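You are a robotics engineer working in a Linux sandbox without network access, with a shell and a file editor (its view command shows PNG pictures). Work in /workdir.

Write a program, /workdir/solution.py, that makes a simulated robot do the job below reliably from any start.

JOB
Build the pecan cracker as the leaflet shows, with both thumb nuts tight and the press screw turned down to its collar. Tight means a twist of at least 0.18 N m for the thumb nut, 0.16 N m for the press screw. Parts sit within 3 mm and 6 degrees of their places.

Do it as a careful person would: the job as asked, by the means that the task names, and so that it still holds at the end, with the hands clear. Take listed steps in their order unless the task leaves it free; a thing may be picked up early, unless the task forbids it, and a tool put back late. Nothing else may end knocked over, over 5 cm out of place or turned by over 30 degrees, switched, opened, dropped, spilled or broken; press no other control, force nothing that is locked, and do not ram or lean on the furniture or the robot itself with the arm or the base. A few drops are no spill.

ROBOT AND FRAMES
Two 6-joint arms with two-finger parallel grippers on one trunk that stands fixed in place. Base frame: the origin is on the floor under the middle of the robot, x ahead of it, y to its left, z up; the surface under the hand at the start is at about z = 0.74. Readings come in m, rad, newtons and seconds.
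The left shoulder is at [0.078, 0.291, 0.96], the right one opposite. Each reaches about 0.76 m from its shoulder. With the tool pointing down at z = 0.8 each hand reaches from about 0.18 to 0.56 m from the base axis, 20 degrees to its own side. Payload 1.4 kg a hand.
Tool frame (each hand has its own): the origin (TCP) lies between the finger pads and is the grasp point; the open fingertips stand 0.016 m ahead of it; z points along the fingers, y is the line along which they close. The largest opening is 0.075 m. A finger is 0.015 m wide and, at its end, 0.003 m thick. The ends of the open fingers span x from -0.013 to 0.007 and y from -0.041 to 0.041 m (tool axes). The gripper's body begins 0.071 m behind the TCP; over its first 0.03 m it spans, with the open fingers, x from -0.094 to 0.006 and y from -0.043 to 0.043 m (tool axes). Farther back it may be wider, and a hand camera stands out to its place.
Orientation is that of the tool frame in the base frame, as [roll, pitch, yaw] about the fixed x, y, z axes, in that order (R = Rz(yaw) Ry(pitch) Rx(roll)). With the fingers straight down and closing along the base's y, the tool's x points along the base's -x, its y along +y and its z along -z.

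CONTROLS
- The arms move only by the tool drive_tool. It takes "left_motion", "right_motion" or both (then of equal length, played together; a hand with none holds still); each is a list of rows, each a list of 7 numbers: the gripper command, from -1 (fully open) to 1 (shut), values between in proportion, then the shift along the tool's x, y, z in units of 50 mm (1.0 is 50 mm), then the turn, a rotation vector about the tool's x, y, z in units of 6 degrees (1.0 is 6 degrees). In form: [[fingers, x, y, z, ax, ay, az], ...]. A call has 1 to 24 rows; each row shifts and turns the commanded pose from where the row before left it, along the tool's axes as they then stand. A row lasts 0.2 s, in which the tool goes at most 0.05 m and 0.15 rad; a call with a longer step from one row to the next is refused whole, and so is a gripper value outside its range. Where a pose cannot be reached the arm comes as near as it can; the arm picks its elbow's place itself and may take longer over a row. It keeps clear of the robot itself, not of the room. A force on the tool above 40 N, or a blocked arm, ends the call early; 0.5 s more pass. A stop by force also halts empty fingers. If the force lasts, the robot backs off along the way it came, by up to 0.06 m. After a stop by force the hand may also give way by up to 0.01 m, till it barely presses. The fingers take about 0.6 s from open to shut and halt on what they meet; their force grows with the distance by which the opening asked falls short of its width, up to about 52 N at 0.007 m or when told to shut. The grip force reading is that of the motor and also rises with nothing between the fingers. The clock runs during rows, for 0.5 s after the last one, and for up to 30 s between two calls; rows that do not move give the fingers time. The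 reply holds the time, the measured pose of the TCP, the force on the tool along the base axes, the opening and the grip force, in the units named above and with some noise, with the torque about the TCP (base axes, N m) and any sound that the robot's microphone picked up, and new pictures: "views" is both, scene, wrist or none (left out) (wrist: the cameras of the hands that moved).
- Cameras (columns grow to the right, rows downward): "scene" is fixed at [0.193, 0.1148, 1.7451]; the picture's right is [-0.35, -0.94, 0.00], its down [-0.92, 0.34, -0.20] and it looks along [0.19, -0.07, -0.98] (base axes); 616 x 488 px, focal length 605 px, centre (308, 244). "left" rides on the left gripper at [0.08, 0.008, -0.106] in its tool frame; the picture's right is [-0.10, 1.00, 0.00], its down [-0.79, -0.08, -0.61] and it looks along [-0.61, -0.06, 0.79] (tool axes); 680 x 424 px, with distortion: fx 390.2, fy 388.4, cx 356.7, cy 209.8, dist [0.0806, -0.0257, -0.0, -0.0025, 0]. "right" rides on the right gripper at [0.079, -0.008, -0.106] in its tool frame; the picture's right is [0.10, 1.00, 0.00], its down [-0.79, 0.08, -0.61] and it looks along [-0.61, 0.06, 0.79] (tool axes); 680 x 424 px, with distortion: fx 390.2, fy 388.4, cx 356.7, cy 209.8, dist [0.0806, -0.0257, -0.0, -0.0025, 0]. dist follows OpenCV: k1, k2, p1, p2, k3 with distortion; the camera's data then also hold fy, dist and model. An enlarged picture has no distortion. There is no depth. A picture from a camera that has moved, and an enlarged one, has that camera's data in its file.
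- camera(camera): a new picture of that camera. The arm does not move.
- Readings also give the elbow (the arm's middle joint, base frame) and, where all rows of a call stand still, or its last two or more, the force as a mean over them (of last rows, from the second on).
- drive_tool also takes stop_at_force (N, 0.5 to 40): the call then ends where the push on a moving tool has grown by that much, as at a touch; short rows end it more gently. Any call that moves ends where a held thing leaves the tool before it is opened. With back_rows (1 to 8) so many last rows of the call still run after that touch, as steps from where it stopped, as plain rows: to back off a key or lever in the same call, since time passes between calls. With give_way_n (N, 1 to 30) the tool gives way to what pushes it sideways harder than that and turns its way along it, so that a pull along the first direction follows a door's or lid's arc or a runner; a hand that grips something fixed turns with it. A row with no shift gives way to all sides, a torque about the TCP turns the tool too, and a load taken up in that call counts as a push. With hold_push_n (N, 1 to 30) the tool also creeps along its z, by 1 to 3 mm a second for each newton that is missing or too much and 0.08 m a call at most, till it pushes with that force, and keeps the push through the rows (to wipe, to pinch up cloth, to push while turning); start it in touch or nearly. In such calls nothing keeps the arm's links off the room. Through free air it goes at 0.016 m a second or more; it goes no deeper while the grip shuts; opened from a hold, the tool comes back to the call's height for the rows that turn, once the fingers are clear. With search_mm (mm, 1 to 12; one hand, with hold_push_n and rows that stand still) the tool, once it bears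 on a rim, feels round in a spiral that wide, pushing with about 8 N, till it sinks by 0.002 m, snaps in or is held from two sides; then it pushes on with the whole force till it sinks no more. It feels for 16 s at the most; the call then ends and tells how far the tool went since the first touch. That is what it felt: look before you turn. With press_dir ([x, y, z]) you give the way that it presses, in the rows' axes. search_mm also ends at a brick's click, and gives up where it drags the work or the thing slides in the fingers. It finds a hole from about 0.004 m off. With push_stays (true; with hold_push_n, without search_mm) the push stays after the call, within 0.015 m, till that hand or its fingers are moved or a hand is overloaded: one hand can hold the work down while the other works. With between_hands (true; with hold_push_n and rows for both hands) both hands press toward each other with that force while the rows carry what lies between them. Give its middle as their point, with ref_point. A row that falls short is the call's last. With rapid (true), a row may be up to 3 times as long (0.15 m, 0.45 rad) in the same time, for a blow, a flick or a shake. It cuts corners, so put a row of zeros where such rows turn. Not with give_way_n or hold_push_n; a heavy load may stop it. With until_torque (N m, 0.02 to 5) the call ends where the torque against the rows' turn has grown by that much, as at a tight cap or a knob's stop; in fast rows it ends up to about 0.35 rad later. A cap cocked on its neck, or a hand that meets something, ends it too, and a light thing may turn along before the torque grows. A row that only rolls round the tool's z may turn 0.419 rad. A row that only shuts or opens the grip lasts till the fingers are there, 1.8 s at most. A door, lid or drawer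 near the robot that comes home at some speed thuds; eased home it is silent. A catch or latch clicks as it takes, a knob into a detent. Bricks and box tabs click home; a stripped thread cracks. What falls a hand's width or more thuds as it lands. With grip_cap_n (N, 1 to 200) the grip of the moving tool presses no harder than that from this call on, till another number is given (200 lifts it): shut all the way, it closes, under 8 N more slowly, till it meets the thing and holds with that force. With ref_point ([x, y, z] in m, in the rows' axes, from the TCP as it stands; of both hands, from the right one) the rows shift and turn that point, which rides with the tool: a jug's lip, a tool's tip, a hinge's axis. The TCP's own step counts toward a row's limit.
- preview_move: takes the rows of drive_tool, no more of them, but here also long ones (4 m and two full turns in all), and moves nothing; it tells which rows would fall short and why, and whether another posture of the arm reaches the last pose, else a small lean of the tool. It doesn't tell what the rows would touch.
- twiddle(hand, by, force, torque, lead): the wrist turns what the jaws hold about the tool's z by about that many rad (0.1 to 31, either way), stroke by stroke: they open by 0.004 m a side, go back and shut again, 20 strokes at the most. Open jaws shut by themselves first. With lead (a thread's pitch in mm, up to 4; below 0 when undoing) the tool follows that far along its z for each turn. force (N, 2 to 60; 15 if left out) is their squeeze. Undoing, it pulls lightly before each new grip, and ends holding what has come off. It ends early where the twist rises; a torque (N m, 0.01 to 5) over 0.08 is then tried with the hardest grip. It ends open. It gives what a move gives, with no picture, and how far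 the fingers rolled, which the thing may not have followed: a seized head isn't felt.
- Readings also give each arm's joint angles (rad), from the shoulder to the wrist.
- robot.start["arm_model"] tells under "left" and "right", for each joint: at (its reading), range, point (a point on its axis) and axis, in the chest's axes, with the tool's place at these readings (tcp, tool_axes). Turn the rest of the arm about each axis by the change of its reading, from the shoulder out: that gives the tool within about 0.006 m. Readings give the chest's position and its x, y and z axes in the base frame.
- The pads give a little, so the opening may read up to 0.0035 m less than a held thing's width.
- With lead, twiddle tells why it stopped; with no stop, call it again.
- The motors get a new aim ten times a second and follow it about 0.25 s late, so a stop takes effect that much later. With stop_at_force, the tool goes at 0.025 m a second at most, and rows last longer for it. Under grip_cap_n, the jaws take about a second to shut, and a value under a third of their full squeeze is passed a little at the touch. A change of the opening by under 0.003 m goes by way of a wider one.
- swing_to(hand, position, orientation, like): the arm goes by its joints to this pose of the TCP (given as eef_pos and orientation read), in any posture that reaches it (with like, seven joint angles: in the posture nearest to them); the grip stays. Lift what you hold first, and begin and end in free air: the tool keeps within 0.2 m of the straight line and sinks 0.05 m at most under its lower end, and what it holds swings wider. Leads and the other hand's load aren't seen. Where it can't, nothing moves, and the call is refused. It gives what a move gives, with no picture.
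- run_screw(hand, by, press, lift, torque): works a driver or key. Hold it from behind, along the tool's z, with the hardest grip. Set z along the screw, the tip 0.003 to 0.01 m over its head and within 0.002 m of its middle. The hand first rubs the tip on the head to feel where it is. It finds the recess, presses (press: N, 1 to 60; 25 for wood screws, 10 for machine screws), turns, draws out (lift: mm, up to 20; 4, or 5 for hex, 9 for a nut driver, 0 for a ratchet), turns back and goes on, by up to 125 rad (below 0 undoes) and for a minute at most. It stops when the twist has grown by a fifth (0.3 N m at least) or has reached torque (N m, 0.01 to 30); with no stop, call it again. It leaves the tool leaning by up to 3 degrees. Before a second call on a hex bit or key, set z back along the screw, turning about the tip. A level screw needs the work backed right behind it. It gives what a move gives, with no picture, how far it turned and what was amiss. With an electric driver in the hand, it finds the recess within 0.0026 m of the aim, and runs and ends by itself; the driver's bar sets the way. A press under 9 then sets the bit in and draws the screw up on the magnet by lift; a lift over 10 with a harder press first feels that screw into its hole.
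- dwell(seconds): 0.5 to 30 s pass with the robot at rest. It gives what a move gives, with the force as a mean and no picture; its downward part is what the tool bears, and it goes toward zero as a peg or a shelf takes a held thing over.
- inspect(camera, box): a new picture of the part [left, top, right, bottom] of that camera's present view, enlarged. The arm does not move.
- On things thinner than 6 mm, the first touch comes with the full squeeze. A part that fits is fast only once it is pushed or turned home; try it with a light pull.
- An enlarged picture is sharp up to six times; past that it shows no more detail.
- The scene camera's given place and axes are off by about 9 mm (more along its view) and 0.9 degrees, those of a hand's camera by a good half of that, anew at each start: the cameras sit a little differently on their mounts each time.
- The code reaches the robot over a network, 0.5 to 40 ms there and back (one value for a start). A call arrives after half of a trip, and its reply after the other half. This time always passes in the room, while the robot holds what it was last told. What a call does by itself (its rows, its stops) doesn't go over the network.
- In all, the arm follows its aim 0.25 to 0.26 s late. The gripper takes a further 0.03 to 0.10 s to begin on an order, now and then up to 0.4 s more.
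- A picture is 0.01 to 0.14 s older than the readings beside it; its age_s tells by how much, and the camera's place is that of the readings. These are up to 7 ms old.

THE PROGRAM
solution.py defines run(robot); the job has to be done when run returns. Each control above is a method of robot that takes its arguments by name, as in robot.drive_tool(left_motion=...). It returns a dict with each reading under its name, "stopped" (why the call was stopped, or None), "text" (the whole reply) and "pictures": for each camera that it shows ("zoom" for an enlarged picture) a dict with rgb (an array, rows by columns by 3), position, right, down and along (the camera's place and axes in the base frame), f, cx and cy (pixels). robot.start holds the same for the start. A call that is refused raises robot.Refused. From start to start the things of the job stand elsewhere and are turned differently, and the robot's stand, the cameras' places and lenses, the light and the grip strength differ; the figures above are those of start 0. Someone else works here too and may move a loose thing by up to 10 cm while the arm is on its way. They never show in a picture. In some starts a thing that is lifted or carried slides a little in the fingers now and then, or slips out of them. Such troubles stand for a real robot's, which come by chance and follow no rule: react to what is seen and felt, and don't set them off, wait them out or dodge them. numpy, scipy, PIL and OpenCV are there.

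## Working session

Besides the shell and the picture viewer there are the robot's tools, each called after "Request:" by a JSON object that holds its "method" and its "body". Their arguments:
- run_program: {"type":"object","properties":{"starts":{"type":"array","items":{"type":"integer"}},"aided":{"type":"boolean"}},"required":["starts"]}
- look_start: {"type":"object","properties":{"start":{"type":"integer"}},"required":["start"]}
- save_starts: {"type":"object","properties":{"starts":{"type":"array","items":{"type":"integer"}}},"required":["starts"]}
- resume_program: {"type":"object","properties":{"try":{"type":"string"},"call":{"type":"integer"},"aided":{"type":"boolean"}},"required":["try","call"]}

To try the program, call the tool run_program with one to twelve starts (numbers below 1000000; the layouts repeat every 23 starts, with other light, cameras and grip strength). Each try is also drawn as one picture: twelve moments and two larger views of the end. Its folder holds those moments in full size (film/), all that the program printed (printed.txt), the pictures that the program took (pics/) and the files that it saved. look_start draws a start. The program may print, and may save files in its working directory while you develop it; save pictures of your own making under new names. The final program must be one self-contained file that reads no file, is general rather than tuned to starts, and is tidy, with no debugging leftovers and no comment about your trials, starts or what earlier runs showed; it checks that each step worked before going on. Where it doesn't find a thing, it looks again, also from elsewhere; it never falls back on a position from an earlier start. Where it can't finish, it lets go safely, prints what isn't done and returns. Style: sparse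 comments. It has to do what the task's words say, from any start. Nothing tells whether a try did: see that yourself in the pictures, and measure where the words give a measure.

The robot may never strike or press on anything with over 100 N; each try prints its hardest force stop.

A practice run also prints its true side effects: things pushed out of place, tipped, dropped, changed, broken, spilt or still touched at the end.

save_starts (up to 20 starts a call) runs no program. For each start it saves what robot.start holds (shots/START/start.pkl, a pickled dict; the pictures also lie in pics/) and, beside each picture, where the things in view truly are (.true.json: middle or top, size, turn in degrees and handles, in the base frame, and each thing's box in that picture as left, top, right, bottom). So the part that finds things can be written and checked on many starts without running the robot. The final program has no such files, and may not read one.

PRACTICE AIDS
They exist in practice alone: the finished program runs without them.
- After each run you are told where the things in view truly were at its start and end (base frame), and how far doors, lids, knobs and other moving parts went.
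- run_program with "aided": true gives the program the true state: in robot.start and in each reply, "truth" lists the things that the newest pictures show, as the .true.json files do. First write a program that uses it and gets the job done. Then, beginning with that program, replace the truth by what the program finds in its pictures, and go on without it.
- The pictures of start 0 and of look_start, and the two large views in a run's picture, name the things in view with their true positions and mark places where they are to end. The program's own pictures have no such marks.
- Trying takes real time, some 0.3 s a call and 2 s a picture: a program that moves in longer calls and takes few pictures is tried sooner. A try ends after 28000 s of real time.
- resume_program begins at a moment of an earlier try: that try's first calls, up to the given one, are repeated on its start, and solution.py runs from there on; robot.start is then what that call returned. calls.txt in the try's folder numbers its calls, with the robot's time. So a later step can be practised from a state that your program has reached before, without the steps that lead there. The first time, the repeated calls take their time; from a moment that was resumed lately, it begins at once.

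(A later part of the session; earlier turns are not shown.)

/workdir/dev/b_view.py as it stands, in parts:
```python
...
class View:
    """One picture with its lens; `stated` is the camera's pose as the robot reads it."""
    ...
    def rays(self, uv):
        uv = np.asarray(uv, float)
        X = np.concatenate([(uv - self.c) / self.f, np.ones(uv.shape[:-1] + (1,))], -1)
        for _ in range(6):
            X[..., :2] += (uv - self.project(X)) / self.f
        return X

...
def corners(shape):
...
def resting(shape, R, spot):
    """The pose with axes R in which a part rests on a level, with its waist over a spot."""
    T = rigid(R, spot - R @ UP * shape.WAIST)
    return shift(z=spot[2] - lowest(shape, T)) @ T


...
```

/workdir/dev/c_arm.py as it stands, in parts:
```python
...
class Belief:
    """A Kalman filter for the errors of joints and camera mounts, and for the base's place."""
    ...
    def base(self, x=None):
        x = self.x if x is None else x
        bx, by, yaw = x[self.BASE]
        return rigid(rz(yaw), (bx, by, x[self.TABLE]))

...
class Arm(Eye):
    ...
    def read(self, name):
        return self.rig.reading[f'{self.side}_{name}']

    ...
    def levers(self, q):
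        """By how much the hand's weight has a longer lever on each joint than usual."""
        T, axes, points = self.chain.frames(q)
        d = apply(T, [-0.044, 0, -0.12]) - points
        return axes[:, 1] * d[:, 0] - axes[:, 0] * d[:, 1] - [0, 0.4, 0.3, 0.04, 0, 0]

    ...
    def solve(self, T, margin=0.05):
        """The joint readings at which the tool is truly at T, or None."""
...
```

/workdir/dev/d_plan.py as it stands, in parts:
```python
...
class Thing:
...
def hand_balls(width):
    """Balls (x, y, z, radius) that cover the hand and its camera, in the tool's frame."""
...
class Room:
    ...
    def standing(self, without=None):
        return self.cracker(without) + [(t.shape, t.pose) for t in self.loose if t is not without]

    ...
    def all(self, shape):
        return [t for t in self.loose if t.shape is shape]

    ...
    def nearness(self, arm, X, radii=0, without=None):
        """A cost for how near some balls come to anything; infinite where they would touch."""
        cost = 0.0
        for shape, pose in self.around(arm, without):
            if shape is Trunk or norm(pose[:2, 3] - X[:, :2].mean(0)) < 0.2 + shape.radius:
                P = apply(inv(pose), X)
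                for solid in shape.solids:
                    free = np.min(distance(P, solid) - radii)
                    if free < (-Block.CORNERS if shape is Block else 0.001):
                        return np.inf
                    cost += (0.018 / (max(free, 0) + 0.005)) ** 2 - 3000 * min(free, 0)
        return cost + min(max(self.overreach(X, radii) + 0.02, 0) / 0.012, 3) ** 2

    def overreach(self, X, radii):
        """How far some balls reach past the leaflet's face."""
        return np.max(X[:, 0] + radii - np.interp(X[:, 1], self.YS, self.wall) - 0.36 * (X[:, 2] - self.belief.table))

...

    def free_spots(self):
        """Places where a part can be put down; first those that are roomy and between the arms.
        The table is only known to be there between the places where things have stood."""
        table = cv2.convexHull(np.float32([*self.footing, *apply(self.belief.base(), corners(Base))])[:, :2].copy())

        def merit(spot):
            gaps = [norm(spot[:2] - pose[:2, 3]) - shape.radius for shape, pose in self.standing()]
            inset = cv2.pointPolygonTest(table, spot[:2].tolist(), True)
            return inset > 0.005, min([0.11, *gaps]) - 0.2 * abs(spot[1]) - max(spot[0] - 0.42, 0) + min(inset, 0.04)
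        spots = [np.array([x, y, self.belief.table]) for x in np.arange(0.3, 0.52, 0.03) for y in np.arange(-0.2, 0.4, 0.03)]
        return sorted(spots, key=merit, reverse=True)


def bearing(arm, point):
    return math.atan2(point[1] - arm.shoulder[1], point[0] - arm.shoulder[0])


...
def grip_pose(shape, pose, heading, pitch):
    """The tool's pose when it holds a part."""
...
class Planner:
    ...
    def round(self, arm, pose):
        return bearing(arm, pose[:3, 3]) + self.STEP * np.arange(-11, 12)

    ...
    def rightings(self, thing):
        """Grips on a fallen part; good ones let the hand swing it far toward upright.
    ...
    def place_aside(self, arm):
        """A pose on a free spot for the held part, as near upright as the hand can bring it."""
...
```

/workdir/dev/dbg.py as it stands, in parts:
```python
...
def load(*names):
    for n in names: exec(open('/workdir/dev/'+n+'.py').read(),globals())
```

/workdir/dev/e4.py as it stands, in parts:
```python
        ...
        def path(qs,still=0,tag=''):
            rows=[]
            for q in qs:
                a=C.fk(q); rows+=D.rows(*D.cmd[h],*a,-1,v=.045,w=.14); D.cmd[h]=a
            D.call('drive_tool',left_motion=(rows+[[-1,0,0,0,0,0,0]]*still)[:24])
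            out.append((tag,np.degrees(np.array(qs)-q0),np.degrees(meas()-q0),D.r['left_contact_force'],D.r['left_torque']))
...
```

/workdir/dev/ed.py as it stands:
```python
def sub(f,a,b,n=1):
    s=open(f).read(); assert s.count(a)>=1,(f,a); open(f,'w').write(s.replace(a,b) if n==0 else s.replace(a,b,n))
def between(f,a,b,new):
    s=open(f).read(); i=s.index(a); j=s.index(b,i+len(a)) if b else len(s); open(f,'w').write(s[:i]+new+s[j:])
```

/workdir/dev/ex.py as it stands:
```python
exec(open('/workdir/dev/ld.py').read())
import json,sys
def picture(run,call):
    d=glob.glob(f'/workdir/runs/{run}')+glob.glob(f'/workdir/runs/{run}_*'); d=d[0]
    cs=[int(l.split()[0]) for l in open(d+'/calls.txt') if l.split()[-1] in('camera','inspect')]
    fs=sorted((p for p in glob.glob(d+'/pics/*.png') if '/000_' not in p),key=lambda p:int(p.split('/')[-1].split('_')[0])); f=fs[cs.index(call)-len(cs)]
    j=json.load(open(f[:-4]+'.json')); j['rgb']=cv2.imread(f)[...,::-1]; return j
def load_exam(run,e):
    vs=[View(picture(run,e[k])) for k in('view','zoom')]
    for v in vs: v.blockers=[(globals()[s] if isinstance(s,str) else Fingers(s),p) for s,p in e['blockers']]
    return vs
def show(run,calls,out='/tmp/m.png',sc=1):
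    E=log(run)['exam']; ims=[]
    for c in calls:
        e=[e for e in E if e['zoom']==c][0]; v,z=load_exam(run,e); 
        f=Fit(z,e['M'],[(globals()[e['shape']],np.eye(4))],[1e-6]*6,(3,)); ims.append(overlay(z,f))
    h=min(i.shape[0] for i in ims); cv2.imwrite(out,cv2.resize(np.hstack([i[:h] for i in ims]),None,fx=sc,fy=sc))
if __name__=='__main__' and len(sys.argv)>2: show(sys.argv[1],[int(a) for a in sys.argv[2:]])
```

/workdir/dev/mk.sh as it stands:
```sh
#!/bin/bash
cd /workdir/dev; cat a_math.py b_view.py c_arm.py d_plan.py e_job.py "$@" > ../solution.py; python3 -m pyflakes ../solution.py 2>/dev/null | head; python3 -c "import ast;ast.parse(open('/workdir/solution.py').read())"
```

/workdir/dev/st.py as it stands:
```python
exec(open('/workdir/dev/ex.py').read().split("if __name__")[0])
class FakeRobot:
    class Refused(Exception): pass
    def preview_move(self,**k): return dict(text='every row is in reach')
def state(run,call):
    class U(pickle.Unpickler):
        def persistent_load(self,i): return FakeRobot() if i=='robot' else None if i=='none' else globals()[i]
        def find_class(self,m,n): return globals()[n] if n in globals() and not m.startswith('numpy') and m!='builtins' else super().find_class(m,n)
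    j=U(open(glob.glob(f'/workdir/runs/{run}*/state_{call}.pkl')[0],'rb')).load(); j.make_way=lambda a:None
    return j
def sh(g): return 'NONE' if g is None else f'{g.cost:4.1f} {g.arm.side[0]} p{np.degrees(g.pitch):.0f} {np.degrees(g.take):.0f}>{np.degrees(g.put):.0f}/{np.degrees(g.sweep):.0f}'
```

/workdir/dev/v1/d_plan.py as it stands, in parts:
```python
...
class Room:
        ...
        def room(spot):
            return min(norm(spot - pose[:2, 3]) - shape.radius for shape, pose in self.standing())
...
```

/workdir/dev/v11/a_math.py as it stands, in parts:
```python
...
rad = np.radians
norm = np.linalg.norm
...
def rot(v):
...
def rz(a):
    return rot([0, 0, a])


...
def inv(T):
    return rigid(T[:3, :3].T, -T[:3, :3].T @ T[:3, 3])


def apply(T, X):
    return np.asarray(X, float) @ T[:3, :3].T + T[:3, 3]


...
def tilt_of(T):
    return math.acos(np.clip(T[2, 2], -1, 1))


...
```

```bash
cd /workdir/dev; cat ld.py | head -8; cat > t70.py <<'E'
exec(open('/workdir/dev/st.py').read())
import os, time
np.set_printoptions(precision=3, suppress=True, linewidth=200)
def first(run):
    c=min(int(f.split('_')[-1][:-4]) for f in glob.glob(f'/workdir/runs/{run}/state_*.pkl')); j=state(run,c)
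    j.room.footing=[t.pose[:3,3] for t in j.room.loose if t.shape is not Block]; return j
for d in sorted(glob.glob('/workdir/runs/04[578]_start*')):
    run=os.path.basename(d)
    try: j=first(run)
    except Exception as e: print(run,e); continue
    r=j.room; b=r.all(Block)
    r.loose=[t for t in r.loose if t.shape is not Cup]
    S=r.free_spots()[:5]
    print(run, len(r.footing), 'edge',b and (b[0].pose[:2,3]-[0.21,0.11]), [(round(s[0],2),round(s[1],2),round(min(norm(s[:2]-p[:2,3])-sh.radius for sh,p in r.standing()),3)) for s in S])
j=first('048_start29'); r=j.room; tb=j.belief.table
def case(shape,xy,yaw,tilt,wall=2.0):
    r.wall[:]=wall
    pose=resting(shape,rz(rad(yaw))@rot([rad(tilt),0,0]),np.r_[xy,tb]); t=Thing(shape,pose,j.arms[0]); r.loose=[t]
    j.belief.x[Belief.BASE]=[0.36,0.0,-0.8]
    t0=time.time(); G=sorted(j.planner.rightings(t),key=lambda g:g.cost)
    ends=lambda g: 'E' if abs(rz(g.take)[:,1]@pose[:3,2])>0.7 else 'u'
    print(shape.__name__,xy,'axis',pose[:3,2],len(G),[sh(g)+ends(g)+f' o{r.overreach(apply(grip_pose(shape,pose,g.take,g.pitch),hand_balls(shape.OPEN)[:,:3]),hand_balls(shape.OPEN)[:,3]):.3f}' for g in G[:3]],round(time.time()-t0,1))
    if G:
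        g=G[0]; a=g.arm; T=grip_pose(shape,pose,g.take,g.pitch); a.q=a.solve(T); a.load=a.levers(a.q); a.holds,a.hold=shape,inv(T)@pose; r.loose=[]
        j.rig.reading[a.side+'_gripper_width']=0.025
        t0=time.time(); P=j.planner.place_aside(a); U=P@inv(a.hold)
        print('    place',P[:3,3],'tilt',np.degrees(tilt_of(P)).round(),'hand',np.degrees(np.pi-tilt_of(U)).round(),'tcp z',round(T[2,3]-tb,4),round(time.time()-t0,1)); a.holds=None
case(Cup,(0.67,0.12),174,90,0.675)
case(Cup,(0.57,0.2),174,90,0.575)
case(Cup,(0.53,0.25),174,90,0.535)
case(Nut,(0.62,0.05),0,90,0.625)
case(Cup,(0.72,0.15),0,90,0.725)
case(Screw,(0.206,-0.264),-9,73)
case(Screw,(0.6,0.1),0,73,0.62)
case(Cup,(0.2,-0.26),0,90)
case(Cup,(0.2,0.05),0,90)
case(Cup,(0.42,0.2),30,90)
case(Screw,(0.42,0.2),30,73)
case(Nut,(0.42,-0.2),100,180)
case(Bridge,(0.42,-0.2),100,90)
E
python3 t70.py 2>&1 | sed 's/np.float64//g'
```

```text
for n in ('a_math','b_view','c_arm','d_plan','e_job','dbg'): exec(open('/workdir/dev/'+n+'.py').read())
from plot import *
def mm(v):
    v = np.asarray(v); return np.r_[v[:3] * 1e3, np.degrees(v[3:])]
def log(run=None):
    p=(glob.glob(f'/workdir/runs/{run}/log.pkl')+glob.glob(f'/workdir/runs/{run}_*/log.pkl'))[0]; return pickle.load(open(p,'rb'))
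START=pickle.load(open('/workdir/shots/0/start.pkl','rb'))
CH={s:Chain(START['arm_model'][s],shift(0,0,.96)) for s in ('left','right')}
045_start20 5 edge [ 0.236 -0.312] [((0.33), (-0.02), (0.101)), ((0.33), (0.01), (0.084)), ((0.3), (0.01), (0.11)), ((0.36), (-0.02), (0.078)), ((0.39), (-0.05), (0.083))]
045_start21 5 edge [ 0.244 -0.354] [((0.36), (0.13), (0.057)), ((0.33), (0.13), (0.053)), ((0.39), (0.13), (0.045)), ((0.39), (0.1), (0.038)), ((0.42), (0.07), (0.027))]
045_start22 5 edge [ 0.337 -0.221] [((0.39), (-0.05), (0.111)), ((0.39), (-0.02), (0.094)), ((0.36), (0.01), (0.113)), ((0.39), (0.01), (0.083)), ((0.42), (-0.05), (0.09))]
045_start40 5 edge [ 0.301 -0.25 ] [((0.42), (0.19), (0.106)), ((0.42), (0.16), (0.076)), ((0.45), (0.19), (0.101)), ((0.42), (0.13), (0.047)), ((0.45), (0.16), (0.073))]
047_start23 5 edge [ 0.203 -0.303] [((0.36), (-0.05), (0.067)), ((0.36), (-0.02), (0.058)), ((0.33), (-0.08), (0.063)), ((0.39), (-0.05), (0.068)), ((0.36), (-0.08), (0.075))]
047_start24 5 edge [0.361 0.452] [((0.36), (-0.14), (0.092)), ((0.39), (-0.14), (0.085)), ((0.33), (-0.11), (0.079)), ((0.42), (-0.17), (0.112)), ((0.42), (-0.14), (0.082))]
047_start27 5 edge [0.317 0.072] [((0.39), (-0.11), (0.083)), ((0.36), (-0.08), (0.073)), ((0.33), (-0.08), (0.074)), ((0.42), (-0.14), (0.101)), ((0.42), (-0.11), (0.072))]
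047_start28 5 edge [ 0.193 -0.349] [((0.33), (0.04), (0.049)), ((0.3), (0.01), (0.042)), ((0.3), (0.04), (0.058)), ((0.36), (0.04), (0.037)), ((0.33), (0.01), (0.023))]
047_start31 5 edge [ 0.175 -0.233] [((0.42), (-0.05), (0.03)), ((0.39), (-0.02), (0.013)), ((0.39), (-0.05), (0.018)), ((0.36), (0.01), (0.02)), ((0.42), (-0.02), (0.004))]
047_start33 5 edge [ 0.244 -0.249] [((0.33), (0.01), (0.053)), ((0.3), (0.04), (0.078)), ((0.33), (0.04), (0.048)), ((0.36), (-0.02), (0.036)), ((0.3), (0.01), (0.055))]
048_start29 5 edge [ 0.296 -0.247] [((0.39), (-0.05), (0.07)), ((0.42), (-0.05), (0.054)), ((0.39), (-0.02), (0.048)), ((0.42), (-0.08), (0.053)), ((0.39), (-0.08), (0.079))]
048_start30 5 edge [ 0.264 -0.303] [((0.39), (-0.02), (0.064)), ((0.42), (-0.02), (0.062)), ((0.39), (0.01), (0.037)), ((0.42), (-0.05), (0.041)), ((0.42), (0.01), (0.032))]
048_start35 5 edge [ 0.245 -0.204] [((0.33), (-0.02), (0.082)), ((0.36), (-0.02), (0.07)), ((0.33), (-0.05), (0.082)), ((0.39), (0.01), (0.056)), ((0.36), (0.01), (0.052))]
048_start36 5 edge [ 0.284 -0.292] [((0.42), (0.01), (0.087)), ((0.42), (-0.02), (0.078)), ((0.39), (0.04), (0.074)), ((0.39), (0.01), (0.062)), ((0.42), (0.04), (0.063))]
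048_start37 5 edge [ 0.208 -0.351] [((0.42), (-0.02), (0.042)), ((0.42), (-0.05), (0.037)), ((0.3), (0.04), (0.033)), ((0.39), (-0.02), (0.029)), ((0.3), (0.07), (0.05))]
048_start38 4 edge [ 0.248 -0.307] [((0.39), (0.13), (0.08)), ((0.42), (0.13), (0.076)), ((0.36), (0.1), (0.068)), ((0.42), (0.16), (0.088)), ((0.39), (0.1), (0.054))]
048_start48 4 edge [ 0.242 -0.203] [((0.36), (0.16), (0.02)), ((0.39), (0.13), (0.026)), ((0.39), (0.16), (0.0)), ((0.42), (0.13), (0.015)), ((0.42), (0.37), (0.03))]
048_start49 5 edge [ 0.194 -0.354] [((0.3), (-0.14), (0.048)), ((0.33), (-0.14), (0.034)), ((0.3), (-0.17), (0.06)), ((0.3), (0.1), (0.04)), ((0.3), (0.07), (0.017))]
048_start55 5 edge [ 0.25  -0.406] [((0.3), (0.01), (0.027)), ((0.3), (-0.02), (0.02)), ((0.42), (-0.2), (0.054)), ((0.3), (0.04), (0.02)), ((0.36), (-0.17), (0.046))]
048_start57 5 edge [ 0.3   -0.398] [((0.48), (0.01), (0.064)), ((0.42), (-0.02), (0.017)), ((0.48), (-0.02), (0.041)), ((0.45), (-0.02), (0.026)), ((0.42), (-0.05), (-0.013))]
Cup (0.67, 0.12) axis [0.105 0.995 0.   ] 10 ['26.8 l p48 -8>-8/0E o0.003', '27.2 l p40 -8>-8/0E o0.004', '28.2 l p48 2>2/0E o0.001'] 0.0
    place [0.419 0.237 0.754] tilt 89.0 hand 2.0 tcp z 0.0198 0.1
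Cup (0.57, 0.2) axis [0.105 0.995 0.   ] 72 ['14.4 l p-32 87>87/0u o0.043', '14.5 l p48 -93>-93/0u o0.028', '15.9 l p-24 87>87/0u o0.037'] 0.1
    place [0.419 0.252 0.743] tilt 11.0 hand 48.0 tcp z 0.0214 0.1
Cup (0.53, 0.25) axis [0.105 0.995 0.   ] 112 ['13.0 l p-32 82>82/0u o0.053', '13.8 l p48 -98>-98/0u o0.033', '14.7 l p-32 92>92/0u o0.033'] 0.1
    place [0.418 0.251 0.743] tilt 10.0 hand 48.0 tcp z 0.0214 0.1
Nut (0.62, 0.05) axis [ 0. -1.  0.] 17 ['26.5 l p48 -3>-3/0E o0.001', '26.6 l p40 -3>-3/0E o0.002', '27.9 r p48 3>3/0E o0.001'] 0.0
    place [0.42  0.26  0.754] tilt 92.0 hand 2.0 tcp z 0.0195 0.1
Cup (0.72, 0.15) axis [ 0. -1.  0.] 3 ['28.0 l p48 -2>-2/0E o0.001', '32.7 l p48 -12>-12/0E o0.005', '44.2 l p48 -22>-22/0E o0.009'] 0.0
    place [0.42  0.263 0.755] tilt 91.0 hand 2.0 tcp z 0.0198 0.1
Screw (0.206, -0.264) axis [-0.15  -0.945  0.292] 19 ['22.8 r p-24 -8>-8/0E o-1.695', '22.8 r p-16 -8>-8/0E o-1.707', '22.9 r p-32 -8>-8/0E o-1.683'] 0.1
    place [0.476 0.217 0.745] tilt 73.0 hand 39.0 tcp z 0.0527 0.1
Screw (0.6, 0.1) axis [ 0.    -0.956  0.292] 20 ['23.3 l p40 -4>-4/0E o-0.023', '23.3 l p32 -4>-4/0E o-0.017', '23.4 l p48 -4>-4/0E o-0.023'] 0.0
    place [0.412 0.313 0.746] tilt 76.0 hand 15.0 tcp z 0.0516 0.1
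Cup (0.2, -0.26) axis [ 0. -1.  0.] 19 ['22.8 r p-24 1>1/0E o-1.697', '22.9 r p-32 1>1/0E o-1.678', '25.2 r p-16 1>1/0E o-1.709'] 0.1
    place [0.382 0.2   0.754] tilt 91.0 hand 26.0 tcp z 0.022 0.1
Cup (0.2, 0.05) axis [ 0. -1.  0.] 22 ['28.1 r p-8 -1>-1/0E o-1.721', '28.3 l p-8 1>1/0E o-1.721', '31.5 l p-8 -9>-9/0E o-1.715'] 0.3
    place [0.382 0.2   0.754] tilt 89.0 hand 27.0 tcp z 0.0226 0.1
Cup (0.42, 0.2) axis [ 0.5   -0.866  0.   ] 104 [' 6.0 l p-24 -64>-64/0u o-1.499', ' 6.7 l p-24 -54>-54/0u o-1.486', ' 7.9 l p-16 -64>-64/0u o-1.506'] 0.1
    place [0.417 0.252 0.744] tilt 16.0 hand 51.0 tcp z 0.022 0.1
Screw (0.42, 0.2) axis [ 0.478 -0.828  0.292] 99 [' 0.7 l p-16 -58>-58/0u o-1.491', ' 1.1 l p-24 -58>-58/0u o-1.483', ' 1.3 l p-8 -58>-58/0u o-1.500'] 0.1
    place [0.42 0.25 0.74] tilt 0.0 hand 57.0 tcp z 0.0323 0.1
Nut (0.42, -0.2) axis [ 0.  0. -1.] 242 ['27.0 r p-32 -64>-64/0u o-1.493', '27.0 r p-32 -54>-54/0u o-1.479', '27.0 r p-32 -74>-74/0u o-1.508'] 0.3
    place [0.382 0.214 0.756] tilt 100.0 hand 48.0 tcp z 0.0213 0.1
Bridge (0.42, -0.2) axis [0.985 0.174 0.   ] 82 [' 1.2 r p0 96>96/0E o-1.561', ' 1.2 r p8 96>96/0E o-1.561', ' 1.3 r p0 -84>-84/0E o-1.555'] 0.1
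    place [0.417 0.246 0.746] tilt 25.0 hand 65.0 tcp z 0.039 0.2
```

```bash
cd /workdir/dev; python3 - <<'E'
exec(open('ed.py').read())
between('d_plan.py', '    def free_spots(self):', '\n\ndef bearing(', '''    def free_spots(self):
        """Places where a part can be put down; first those that are roomy and between the arms.
        The table is only known to reach as far out as things have stood on it."""
        known = np.array([*self.footing, *apply(self.belief.base(), corners(Base))])

        def merit(spot):
            gaps = [norm(spot[:2] - pose[:2, 3]) - shape.radius for shape, pose in self.standing()]
            inset = min(*(spot - known.min(0))[:2], known[:, 1].max() - spot[1])
            return inset > 0.01, min([0.11, *gaps]) - 0.2 * abs(spot[1]) - max(spot[0] - 0.42, 0) + min(inset, 0.06) / 2
        spots = [np.array([x, y, self.belief.table]) for x in np.arange(0.3, 0.52, 0.03) for y in np.arange(-0.18, 0.4, 0.04)]
        return sorted(spots, key=merit, reverse=True)
''')
sub('d_plan.py','''        return cost + min(max(self.overreach(X, radii) + 0.02, 0) / 0.012, 3) ** 2
''','''        over = self.overreach(X, radii)
        return cost + np.clip((over + 0.02) / 0.012, 0, 3) ** 2 + 1500 * np.clip(over - 0.008, 0, 0.02)
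''')
sub('d_plan.py','''        spots = [np.array([x, y, self.belief.table]) for x in np.arange(0.3, 0.52, 0.03) for y in np.arange(-0.18, 0.4, 0.04)]
''','''        spots = map(np.array, itertools.product(np.arange(0.3, 0.52, 0.03), np.arange(-0.18, 0.4, 0.04), [self.belief.table]))
''')
sub('d_plan.py','''        spots = map(np.array, itertools.product(np.arange(0.3, 0.52, 0.03), np.arange(-0.18, 0.4, 0.04), [self.belief.table]))
        return sorted(spots, key=merit, reverse=True)
''','''        spots = itertools.product(np.arange(0.3, 0.52, 0.03), np.arange(-0.18, 0.4, 0.04), [self.belief.table])
        return sorted(map(np.array, spots), key=merit, reverse=True)
''')
E
./mk.sh; awk 'length > 125 {print FNR": "length}' ../solution.py; python3 t70.py 2>&1 | sed 's/np.float64//g' | cut -c1-200; ./mk.sh x_dev.py; mkdir -p v12; cp a_math.py b_view.py c_arm.py d_plan.py e_job.py v12/
```

```text
045_start20 5 edge [ 0.236 -0.312] [((0.3), (-0.02), (0.124)), ((0.33), (-0.02), (0.101)), ((0.3), (0.02), (0.106)), ((0.33), (0.02), (0.079)), ((0.36), (-0.02), (0.078))]
045_start21 5 edge [ 0.244 -0.354] [((0.36), (0.14), (0.047)), ((0.39), (0.1), (0.038)), ((0.39), (0.14), (0.045)), ((0.3), (0.14), (0.046)), ((0.33), (0.14), (0.043))]
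045_start22 5 edge [ 0.337 -0.221] [((0.36), (-0.02), (0.121)), ((0.36), (0.02), (0.112)), ((0.39), (-0.06), (0.102)), ((0.39), (-0.02), (0.094)), ((0.39), (0.02), (0.082))]
045_start40 5 edge [ 0.301 -0.25 ] [((0.36), (0.18), (0.114)), ((0.39), (0.18), (0.103)), ((0.39), (0.22), (0.132)), ((0.42), (0.22), (0.114)), ((0.36), (0.22), (0.151))]
047_start23 5 edge [ 0.203 -0.303] [((0.39), (-0.06), (0.077)), ((0.36), (-0.06), (0.072)), ((0.3), (0.22), (0.1)), ((0.36), (-0.02), (0.058)), ((0.42), (-0.06), (0.065))]
047_start24 5 edge [0.361 0.452] [((0.42), (-0.18), (0.111)), ((0.36), (-0.14), (0.092)), ((0.39), (-0.14), (0.085)), ((0.42), (-0.14), (0.082)), ((0.33), (-0.14), (0.081))]
047_start27 5 edge [0.317 0.072] [((0.36), (-0.1), (0.077)), ((0.42), (-0.14), (0.101)), ((0.39), (-0.1), (0.074)), ((0.3), (0.18), (0.108)), ((0.36), (-0.06), (0.057))]
047_start28 5 edge [ 0.193 -0.349] [((0.3), (0.02), (0.05)), ((0.42), (0.06), (0.053)), ((0.39), (0.06), (0.041)), ((0.33), (0.02), (0.031)), ((0.3), (0.06), (0.039))]
047_start31 5 edge [ 0.175 -0.233] [((0.3), (0.22), (0.117)), ((0.3), (0.02), (0.068)), ((0.33), (0.22), (0.095)), ((0.33), (0.26), (0.1)), ((0.3), (0.26), (0.128))]
047_start33 5 edge [ 0.244 -0.249] [((0.3), (0.14), (0.099)), ((0.3), (0.06), (0.078)), ((0.3), (0.1), (0.085)), ((0.3), (0.02), (0.065)), ((0.3), (0.18), (0.092))]
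048_start29 5 edge [ 0.296 -0.247] [((0.36), (-0.06), (0.097)), ((0.33), (-0.06), (0.119)), ((0.36), (-0.1), (0.101)), ((0.33), (-0.1), (0.13)), ((0.33), (-0.02), (0.092))]
048_start30 5 edge [ 0.264 -0.303] [((0.39), (-0.02), (0.064)), ((0.42), (-0.02), (0.062)), ((0.36), (-0.02), (0.056)), ((0.33), (-0.02), (0.061)), ((0.33), (0.02), (0.056))]
048_start35 5 edge [ 0.245 -0.204] [((0.33), (-0.02), (0.082)), ((0.3), (-0.02), (0.088)), ((0.33), (-0.06), (0.079)), ((0.36), (-0.02), (0.07)), ((0.3), (-0.06), (0.081))]
048_start36 5 edge [ 0.284 -0.292] [((0.42), (0.02), (0.082)), ((0.42), (-0.02), (0.078)), ((0.39), (0.02), (0.068)), ((0.36), (0.06), (0.074)), ((0.42), (-0.06), (0.066))]
048_start37 5 edge [ 0.208 -0.351] [((0.42), (-0.02), (0.042)), ((0.3), (0.02), (0.03)), ((0.39), (-0.02), (0.029)), ((0.3), (0.06), (0.043)), ((0.42), (-0.06), (0.033))]
048_start38 4 edge [ 0.248 -0.307] [((0.42), (0.14), (0.086)), ((0.39), (0.14), (0.073)), ((0.36), (0.1), (0.068)), ((0.39), (0.1), (0.054)), ((0.42), (0.1), (0.046))]
048_start48 4 edge [ 0.242 -0.203] [((0.39), (0.14), (0.017)), ((0.33), (0.18), (0.033)), ((0.36), (0.14), (0.007)), ((0.42), (0.14), (0.005)), ((0.36), (0.18), (0.007))]
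048_start49 5 edge [ 0.194 -0.354] [((0.3), (0.14), (0.066)), ((0.3), (0.1), (0.04)), ((0.3), (-0.14), (0.048)), ((0.33), (0.1), (0.026)), ((0.33), (-0.14), (0.034))]
048_start55 5 edge [ 0.25  -0.406] [((0.3), (0.02), (0.031)), ((0.3), (-0.02), (0.02)), ((0.3), (-0.1), (0.035)), ((0.39), (-0.18), (0.047)), ((0.3), (-0.06), (0.021))]
048_start57 5 edge [ 0.3   -0.398] [((0.36), (0.1), (0.137)), ((0.39), (0.1), (0.134)), ((0.42), (0.1), (0.135)), ((0.36), (0.06), (0.098)), ((0.42), (0.06), (0.096))]
Cup (0.67, 0.12) axis [0.105 0.995 0.   ] 10 ['26.8 l p48 -8>-8/0E o0.003', '27.2 l p40 -8>-8/0E o0.004', '28.2 l p48 2>2/0E o0.001'] 0.0
    place [0.419 0.207 0.754] tilt 89.0 hand 2.0 tcp z 0.0198 0.1
Cup (0.57, 0.2) axis [0.105 0.995 0.   ] 72 ['26.2 l p40 -3>-3/0E o0.001', '26.2 l p48 -3>-3/0E o0.001', '27.9 l p32 -3>-3/0E o0.007'] 0.1
    place [0.419 0.207 0.755] tilt 92.0 hand 0.0 tcp z 0.0206 0.1
Cup (0.53, 0.25) axis [0.105 0.995 0.   ] 112 ['26.6 l p40 -8>-8/0E o0.004', '26.6 l p48 -8>-8/0E o0.003', '27.9 l p40 2>2/0E o0.001'] 0.1
    place [0.419 0.207 0.754] tilt 89.0 hand 0.0 tcp z 0.0206 0.1
Nut (0.62, 0.05) axis [ 0. -1.  0.] 17 ['26.5 l p48 -3>-3/0E o0.001', '26.6 l p40 -3>-3/0E o0.002', '27.9 r p48 3>3/0E o0.001'] 0.0
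    place [0.42  0.23  0.754] tilt 92.0 hand 2.0 tcp z 0.0195 0.1
Cup (0.72, 0.15) axis [ 0. -1.  0.] 3 ['28.0 l p48 -2>-2/0E o0.001', '32.7 l p48 -12>-12/0E o0.005', '45.8 l p48 -22>-22/0E o0.009'] 0.0
    place [0.425 0.232 0.755] tilt 91.0 hand 2.0 tcp z 0.0198 0.1
Screw (0.206, -0.264) axis [-0.15  -0.945  0.292] 19 ['22.8 r p-24 -8>-8/0E o-1.695', '22.8 r p-16 -8>-8/0E o-1.707', '22.9 r p-32 -8>-8/0E o-1.683'] 0.1
    place [0.275 0.253 0.749] tilt 79.0 hand 21.0 tcp z 0.0527 0.1
Screw (0.6, 0.1) axis [ 0.    -0.956  0.292] 20 ['23.3 l p40 -4>-4/0E o-0.023', '23.3 l p32 -4>-4/0E o-0.017', '23.4 l p48 -4>-4/0E o-0.023'] 0.1
    place [0.434 0.282 0.746] tilt 76.0 hand 15.0 tcp z 0.0516 0.1
Cup (0.2, -0.26) axis [ 0. -1.  0.] 19 ['22.8 r p-24 1>1/0E o-1.697', '22.9 r p-32 1>1/0E o-1.678', '25.2 r p-16 1>1/0E o-1.709'] 0.1
    place [0.33  0.207 0.754] tilt 90.0 hand 24.0 tcp z 0.022 0.1
Cup (0.2, 0.05) axis [ 0. -1.  0.] 22 ['28.1 r p-8 -1>-1/0E o-1.721', '28.3 l p-8 1>1/0E o-1.721', '31.5 l p-8 -9>-9/0E o-1.715'] 0.3
    place [0.319 0.227 0.754] tilt 89.0 hand 27.0 tcp z 0.0226 0.1
Cup (0.42, 0.2) axis [ 0.5   -0.866  0.   ] 104 [' 6.0 l p-24 -64>-64/0u o-1.499', ' 6.7 l p-24 -54>-54/0u o-1.486', ' 7.9 l p-16 -64>-64/0u o-1.506'] 0.2
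    place [0.417 0.222 0.744] tilt 16.0 hand 51.0 tcp z 0.022 0.2
Screw (0.42, 0.2) axis [ 0.478 -0.828  0.292] 99 [' 0.7 l p-16 -58>-58/0u o-1.491', ' 1.1 l p-24 -58>-58/0u o-1.483', ' 1.3 l p-8 -58>-58/0u o-1.500'] 0.1
    place [0.42 0.22 0.74] tilt 0.0 hand 57.0 tcp z 0.0323 0.1
Nut (0.42, -0.2) axis [ 0.  0. -1.] 242 ['27.0 r p-32 -64>-64/0u o-1.493', '27.0 r p-32 -54>-54/0u o-1.479', '27.0 r p-32 -74>-74/0u o-1.508'] 0.3
    place [0.324 0.252 0.756] tilt 100.0 hand 48.0 tcp z 0.0213 0.1
Bridge (0.42, -0.2) axis [0.985 0.174 0.   ] 82 [' 1.2 r p0 96>96/0E o-1.561', ' 1.2 r p8 96>96/0E o-1.561', ' 1.3 r p0 -84>-84/0E o-1.555'] 0.1
    place [0.417 0.216 0.746] tilt 25.0 hand 65.0 tcp z 0.039 0.2
```

```bash
cd /workdir/dev; cat ../runs/049_start45/pics/411_left.json; echo; python3 - <<'E'
exec(open('/workdir/dev/ld.py').read())
import json
f='/workdir/runs/049_start45/pics/426_scene'
j=json.load(open(f+'.json')); j['rgb']=cv2.imread(f+'.png')[...,::-1]; v=View(j)
for uv in [(446,271),(230,378),(60,462)]:
    r=v.stated[:3,:3]@v.rays(np.array(uv,float)); e=v.stated[:3,3]; print(e+r*(0.74-e[2])/r[2])
exec(open('ed.py').read())
sub('d_plan.py','return inset > 0.01, min([0.11, *gaps])','return inset > 0.02, min([0.11, *gaps])')
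sub('d_plan.py','free_spots()[:5]','free_spots()[:7]')
E
./mk.sh x_dev.py; cp a_math.py b_view.py c_arm.py d_plan.py e_job.py v12/
```

```text
{"position": [0.2242, 0.1157, 0.7884], "right": [0.8978, 0.4395, 0.0284], "down": [0.0305, -0.1264, 0.9915], "along": [0.4394, -0.8894, -0.1268], "f": 390.2, "cx": 356.7, "cy": 209.8, "fy": 388.4, "dist": [0.0806, -0.0257, -0.0, -0.0025, 0], "model": "radial", "age_s": 0.025}
[ 0.3  -0.2   0.74]
[0.29 0.32 0.74]
[0.29 0.68 0.74]
```

Request:
{"method": "run_program", "body": {"starts": [44,45,72,46,47,50,51,53,54,56,68], "aided": false}}

```text
start 44: the program ran to its end; ended at 1211 s after 700 calls; force stops 0; side effects: none; picture: runs/051_start44/film.png
truly, at the start (base frame, m): cracker base middle [0.339, -0.026, 0.798], turned -37.0 degrees; anvil cup middle [0.524, 0.254, 0.753], turned -160.0 degrees; cracker bridge middle [0.334, 0.261, 0.752], turned 8.0 degrees; thumb nut middle [0.445, 0.138, 0.748], turned 89.0 degrees; thumb nut middle [0.511, -0.079, 0.748], turned -57.0 degrees; press screw middle [0.534, 0.035, 0.777], turned -47.0 degrees; oak block middle [0.455, -0.24, 0.76], turned -90.0 degrees
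truly, at the end (base frame, m): cracker base middle [0.339, -0.026, 0.798], turned -38.0 degrees; anvil cup middle [0.339, -0.026, 0.771], turned 152.0 degrees; cracker bridge middle [0.34, -0.026, 0.843], turned -38.0 degrees; thumb nut middle [0.292, 0.011, 0.855], turned 156.0 degrees; thumb nut middle [0.387, -0.063, 0.855], turned 23.0 degrees; press screw middle [0.34, -0.026, 0.857], turned 1.0 degrees; oak block middle [0.455, -0.24, 0.76], turned -90.0 degrees; berry sprig middle [0.538, 0.656, 0.786], turned -90.0 degrees

start 45: the program ran to its end; ended at 1186 s after 703 calls; force stops 0; side effects: none; picture: runs/051_start45/film.png
truly, at the start (base frame, m): cracker base middle [0.407, 0.231, 0.798], turned 2.0 degrees; anvil cup middle [0.578, 0.285, 0.753], turned -92.0 degrees; cracker bridge middle [0.56, 0.441, 0.752], turned 134.0 degrees; thumb nut middle [0.478, 0.031, 0.748], turned 123.0 degrees; thumb nut middle [0.564, -0.018, 0.748], turned 95.0 degrees; press screw middle [0.369, -0.163, 0.777], turned 64.0 degrees; oak block middle [0.555, -0.09, 0.76], turned -90.0 degrees
truly, at the end (base frame, m): cracker base middle [0.407, 0.232, 0.798], turned 2.0 degrees; anvil cup middle [0.407, 0.232, 0.771], turned -81.0 degrees; cracker bridge middle [0.406, 0.232, 0.843], turned 2.0 degrees; thumb nut middle [0.347, 0.23, 0.855], turned -159.0 degrees; thumb nut middle [0.467, 0.234, 0.855], turned -106.0 degrees; press screw middle [0.406, 0.232, 0.857], turned -130.0 degrees

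start 72: the program ran to its end; ended at 1167 s after 682 calls; force stops 0; side effects: none; picture: runs/051_start72/film.png
truly, at the start (base frame, m): cracker base middle [0.376, -0.011, 0.798], turned -49.0 degrees; anvil cup middle [0.201, 0.083, 0.753], turned 128.0 degrees; cracker bridge middle [0.443, 0.167, 0.752], turned -139.0 degrees; thumb nut middle [0.526, -0.187, 0.748], turned -115.0 degrees; thumb nut middle [0.205, -0.056, 0.748], turned 88.0 degrees; press screw middle [0.217, -0.194, 0.777], turned 120.0 degrees; oak block middle [0.405, -0.24, 0.76], turned -90.0 degrees; cracker leaflet middle [0.639, 0.132, 0.873], turned -87.0 degrees; whole pecan middle [0.668, -0.229, 0.755], turned -4.0 degrees; whole pecan middle [0.689, -0.231, 0.754], turned 2.0 degrees
truly, at the end (base frame, m): cracker base middle [0.376, -0.012, 0.798], turned -49.0 degrees; anvil cup middle [0.376, -0.011, 0.771], turned 131.0 degrees; cracker bridge middle [0.375, -0.011, 0.843], turned -49.0 degrees; thumb nut middle [0.415, -0.057, 0.855], turned -21.0 degrees; thumb nut middle [0.337, 0.034, 0.855], turned 137.0 degrees; press screw middle [0.375, -0.011, 0.857], turned -157.0 degrees; oak block middle [0.405, -0.24, 0.76], turned -90.0 degrees; berry sprig middle [0.488, 0.656, 0.786], turned -90.0 degrees

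start 46: the program ran to its end; ended at 2033 s after 1132 calls; force stops 1, the hardest at 40 N; side effects: none; picture: runs/051_start46/film.png
truly, at the start (base frame, m): cracker base middle [0.471, 0.098, 0.798], turned -101.0 degrees; anvil cup middle [0.337, 0.141, 0.753], turned 105.0 degrees; cracker bridge middle [0.448, 0.326, 0.752], turned 106.0 degrees; thumb nut middle [0.237, -0.135, 0.748], turned -167.0 degrees; thumb nut middle [0.29, -0.171, 0.748], turned -50.0 degrees; press screw middle [0.28, -0.006, 0.777], turned 147.0 degrees; oak block middle [0.405, -0.19, 0.76], turned -90.0 degrees; cracker leaflet middle [0.709, 0.163, 0.873], turned -96.0 degrees
truly, at the end (base frame, m): cracker base middle [0.471, 0.098, 0.798], turned -101.0 degrees; anvil cup middle [0.471, 0.098, 0.771], turned 139.0 degrees; cracker bridge middle [0.471, 0.098, 0.843], turned 79.0 degrees; thumb nut middle [0.459, 0.039, 0.855], turned -55.0 degrees; thumb nut middle [0.482, 0.157, 0.855], turned -44.0 degrees; press screw middle [0.496, -0.036, 0.778], turned -151.0 degrees; oak block middle [0.405, -0.19, 0.76], turned -90.0 degrees; berry sprig middle [0.488, 0.706, 0.786], turned -90.0 degrees
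Setback: the left arm was stopped in row 14 (left hand): the force on the tool passed its limit at 40 N (the readings are from after the stop); the commanded pose is now the measured one
Setback: the left arm was stopped in row 1 (left hand): the held thing left the tool; the commanded pose is now the measured one
Setback: the left arm was stopped in row 2 (left hand): the held thing left the tool; the commanded pose is now the measured one
Setback: the right arm was stopped in row 10 (right hand): the held thing left the tool; the commanded pose is now the measured one
Setback: the thumb nut is not between the fingers
Setback: the press screw was not found
Setback: the left arm was stopped in row 4 (left hand): the held thing left the tool; the commanded pose is now the measured one
Setback: the press screw is not where it was
Setback: the press screw is not where it was
Setback: the press screw is not between the fingers
Setback: the press screw is not where it was
Setback: the press screw is not between the fingers
Not done: the press screw down to its collar

start 47: the program ran to its end; ended at 1251 s after 747 calls; force stops 0; side effects: none; picture: runs/051_start47/film.png
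truly, at the start (base frame, m): cracker base middle [0.429, 0.037, 0.798], turned -81.0 degrees; anvil cup middle [0.264, 0.042, 0.753], turned -116.0 degrees; cracker bridge middle [0.369, 0.296, 0.752], turned 139.0 degrees; thumb nut middle [0.294, -0.026, 0.748], turned -89.0 degrees; thumb nut middle [0.322, -0.232, 0.748], turned 67.0 degrees; press screw middle [0.602, -0.138, 0.777], turned 137.0 degrees; oak block middle [0.455, -0.24, 0.76], turned -90.0 degrees; cracker leaflet middle [0.655, 0.138, 0.873], turned -98.0 degrees
truly, at the end (base frame, m): cracker base middle [0.429, 0.037, 0.798], turned -81.0 degrees; anvil cup middle [0.428, 0.037, 0.771], turned -29.0 degrees; cracker bridge middle [0.429, 0.037, 0.843], turned 98.0 degrees; thumb nut middle [0.438, -0.023, 0.855], turned -42.0 degrees; thumb nut middle [0.42, 0.096, 0.855], turned 175.0 degrees; press screw middle [0.429, 0.037, 0.857], turned -162.0 degrees; oak block middle [0.455, -0.24, 0.76], turned -90.0 degrees
Setback: the thumb nut is not where it was

start 50: the program ran to its end; ended at 1448 s after 904 calls; force stops 0; side effects: none; picture: runs/051_start50/film.png
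truly, at the start (base frame, m): cracker base middle [0.467, 0.049, 0.798], turned 49.0 degrees; anvil cup middle [0.317, 0.085, 0.753], turned 41.0 degrees; cracker bridge middle [0.392, 0.348, 0.752], turned 2.0 degrees; thumb nut middle [0.294, -0.161, 0.748], turned 122.0 degrees; thumb nut middle [0.303, 0.008, 0.748], turned 111.0 degrees; press screw middle [0.587, -0.168, 0.777], turned 9.0 degrees; oak block middle [0.455, -0.19, 0.76], turned -90.0 degrees
truly, at the end (base frame, m): cracker base middle [0.467, 0.049, 0.798], turned 49.0 degrees; anvil cup middle [0.467, 0.049, 0.771], turned 66.0 degrees; cracker bridge middle [0.467, 0.048, 0.843], turned -131.0 degrees; thumb nut middle [0.506, 0.094, 0.855], turned -134.0 degrees; thumb nut middle [0.428, 0.003, 0.855], turned -143.0 degrees; press screw middle [0.467, 0.048, 0.857], turned 118.0 degrees; berry sprig middle [0.538, 0.706, 0.786], turned -90.0 degrees; oak block middle [0.455, -0.19, 0.76], turned -90.0 degrees
Setback: the anvil cup is not where it was

start 51: the program ran to its end; ended at 1253 s after 744 calls; force stops 0; side effects: none; picture: runs/051_start51/film.png
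truly, at the start (base frame, m): cracker base middle [0.395, -0.087, 0.798], turned 80.0 degrees; anvil cup middle [0.25, -0.007, 0.753], turned 28.0 degrees; cracker bridge middle [0.346, 0.166, 0.752], turned -17.0 degrees; thumb nut middle [0.218, -0.071, 0.748], turned 73.0 degrees; thumb nut middle [0.499, -0.059, 0.748], turned 92.0 degrees; press screw middle [0.458, -0.339, 0.777], turned 47.0 degrees; oak block middle [0.405, -0.24, 0.76], turned -90.0 degrees; whole pecan middle [0.668, -0.229, 0.755], turned -4.0 degrees; cracker leaflet middle [0.714, 0.051, 0.873], turned -75.0 degrees; whole pecan middle [0.689, -0.231, 0.754], turned 2.0 degrees; whole pecan middle [0.674, -0.28, 0.754], turned 177.0 degrees
truly, at the end (base frame, m): cracker base middle [0.395, -0.087, 0.798], turned 80.0 degrees; anvil cup middle [0.395, -0.087, 0.771], turned -58.0 degrees; cracker bridge middle [0.394, -0.087, 0.843], turned -100.0 degrees; thumb nut middle [0.406, -0.028, 0.855], turned 90.0 degrees; thumb nut middle [0.384, -0.146, 0.855], turned 108.0 degrees; press screw middle [0.394, -0.087, 0.857], turned -154.0 degrees; oak block middle [0.405, -0.24, 0.76], turned -90.0 degrees

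start 53: the program ran to its end; ended at 2101 s after 1068 calls; force stops 0; side effects: none; picture: runs/051_start53/film.png
truly, at the start (base frame, m): cracker base middle [0.43, 0.136, 0.798], turned -44.0 degrees; anvil cup middle [0.321, 0.367, 0.753], turned -103.0 degrees; cracker bridge middle [0.486, 0.356, 0.752], turned 13.0 degrees; thumb nut middle [0.512, -0.017, 0.748], turned -163.0 degrees; thumb nut middle [0.363, -0.096, 0.748], turned -58.0 degrees; press screw middle [0.479, -0.102, 0.777], turned -20.0 degrees; oak block middle [0.455, -0.19, 0.76], turned -90.0 degrees; cracker leaflet middle [0.748, 0.104, 0.873], turned -86.0 degrees
truly, at the end (base frame, m): cracker base middle [0.43, 0.136, 0.798], turned -44.0 degrees; anvil cup middle [0.429, 0.136, 0.771], turned 156.0 degrees; cracker bridge middle [0.429, 0.136, 0.843], turned -44.0 degrees; thumb nut middle [0.386, 0.177, 0.855], turned -77.0 degrees; thumb nut middle [0.473, 0.094, 0.855], turned 33.0 degrees; press screw middle [0.555, -0.208, 0.777], turned 63.0 degrees; berry sprig middle [0.538, 0.706, 0.786], turned -90.0 degrees; oak block middle [0.455, -0.19, 0.76], turned -90.0 degrees
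Setback: the left arm was stopped in row 5 (left hand): the held thing left the tool; the commanded pose is now the measured one
Setback: the left arm was stopped in row 8 (left hand): the held thing left the tool; the commanded pose is now the measured one
Setback: the press screw is not where it was
Setback: the press screw is not where it was
Setback: the press screw is not where it was
Setback: the press screw is not where it was
Setback: the press screw is not where it was
Setback: the press screw is not where it was
Setback: the press screw is not where it was
Setback: the press screw is not where it was
Not done: the press screw down to its collar

start 54: the program ran to its end; ended at 1330 s after 813 calls; force stops 0; side effects: none; picture: runs/051_start54/film.png
truly, at the start (base frame, m): cracker base middle [0.505, 0.046, 0.798], turned -53.0 degrees; anvil cup middle [0.453, 0.41, 0.753], turned 97.0 degrees; cracker bridge middle [0.504, 0.312, 0.752], turned 0.0 degrees; thumb nut middle [0.272, -0.236, 0.748], turned 123.0 degrees; thumb nut middle [0.373, -0.032, 0.748], turned 140.0 degrees; press screw middle [0.343, -0.102, 0.777], turned 148.0 degrees; oak block middle [0.393, -0.124, 0.76], turned -82.0 degrees; berry sprig middle [0.538, 0.706, 0.786], turned -90.0 degrees
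truly, at the end (base frame, m): cracker base middle [0.474, 0.073, 0.798], turned -52.0 degrees; anvil cup middle [0.474, 0.073, 0.771], turned 31.0 degrees; cracker bridge middle [0.474, 0.073, 0.843], turned -53.0 degrees; thumb nut middle [0.511, 0.025, 0.855], turned -147.0 degrees; thumb nut middle [0.438, 0.12, 0.855], turned 154.0 degrees; press screw middle [0.474, 0.073, 0.857], turned -129.0 degrees; berry sprig middle [0.538, 0.706, 0.786], turned -90.0 degrees; oak block middle [0.393, -0.124, 0.76], turned -82.0 degrees
Setback: the thread of the thumb nut has not taken

start 56: the program ran to its end; ended at 1544 s after 937 calls; force stops 0; side effects: none; picture: runs/051_start56/film.png
truly, at the start (base frame, m): cracker base middle [0.51, 0.033, 0.798], turned 155.0 degrees; anvil cup middle [0.333, 0.142, 0.753], turned -158.0 degrees; cracker bridge middle [0.461, 0.231, 0.752], turned -130.0 degrees; thumb nut middle [0.239, -0.118, 0.748], turned 75.0 degrees; thumb nut middle [0.309, -0.062, 0.748], turned 56.0 degrees; press screw middle [0.55, -0.095, 0.777], turned 111.0 degrees; oak block middle [0.455, -0.14, 0.76], turned -90.0 degrees
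truly, at the end (base frame, m): cracker base middle [0.469, 0.051, 0.798], turned 153.0 degrees; cracker bridge middle [0.468, 0.051, 0.843], turned 153.0 degrees; thumb nut middle [0.523, 0.024, 0.855], turned 169.0 degrees; thumb nut middle [0.415, 0.078, 0.855], turned 162.0 degrees; press screw middle [0.468, 0.051, 0.857], turned -122.0 degrees
Setback: the anvil cup is not where it was

start 68: the program ran to its end; ended at 1296 s after 808 calls; force stops 0; side effects: none; picture: runs/051_start68/film.png
truly, at the start (base frame, m): cracker base middle [0.407, 0.231, 0.798], turned 2.0 degrees; anvil cup middle [0.578, 0.285, 0.753], turned -92.0 degrees; cracker bridge middle [0.561, 0.441, 0.752], turned 134.0 degrees; thumb nut middle [0.478, 0.031, 0.748], turned 123.0 degrees; thumb nut middle [0.564, -0.018, 0.748], turned 95.0 degrees; press screw middle [0.369, -0.163, 0.777], turned 64.0 degrees; oak block middle [0.555, -0.09, 0.76], turned -90.0 degrees
truly, at the end (base frame, m): cracker base middle [0.407, 0.231, 0.798], turned 2.0 degrees; anvil cup middle [0.406, 0.231, 0.771], turned -79.0 degrees; cracker bridge middle [0.407, 0.232, 0.843], turned 2.0 degrees; thumb nut middle [0.347, 0.229, 0.855], turned -155.0 degrees; thumb nut middle [0.467, 0.233, 0.855], turned -142.0 degrees; press screw middle [0.407, 0.232, 0.857], turned -131.0 degrees
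Setback: the left arm was stopped in row 8 (left hand): the held thing left the tool; the commanded pose is now the measured one
Setback: the anvil cup is not where it was
Setback: the left arm was stopped in row 1 (left hand): the held thing left the tool; the commanded pose is now the measured one
```

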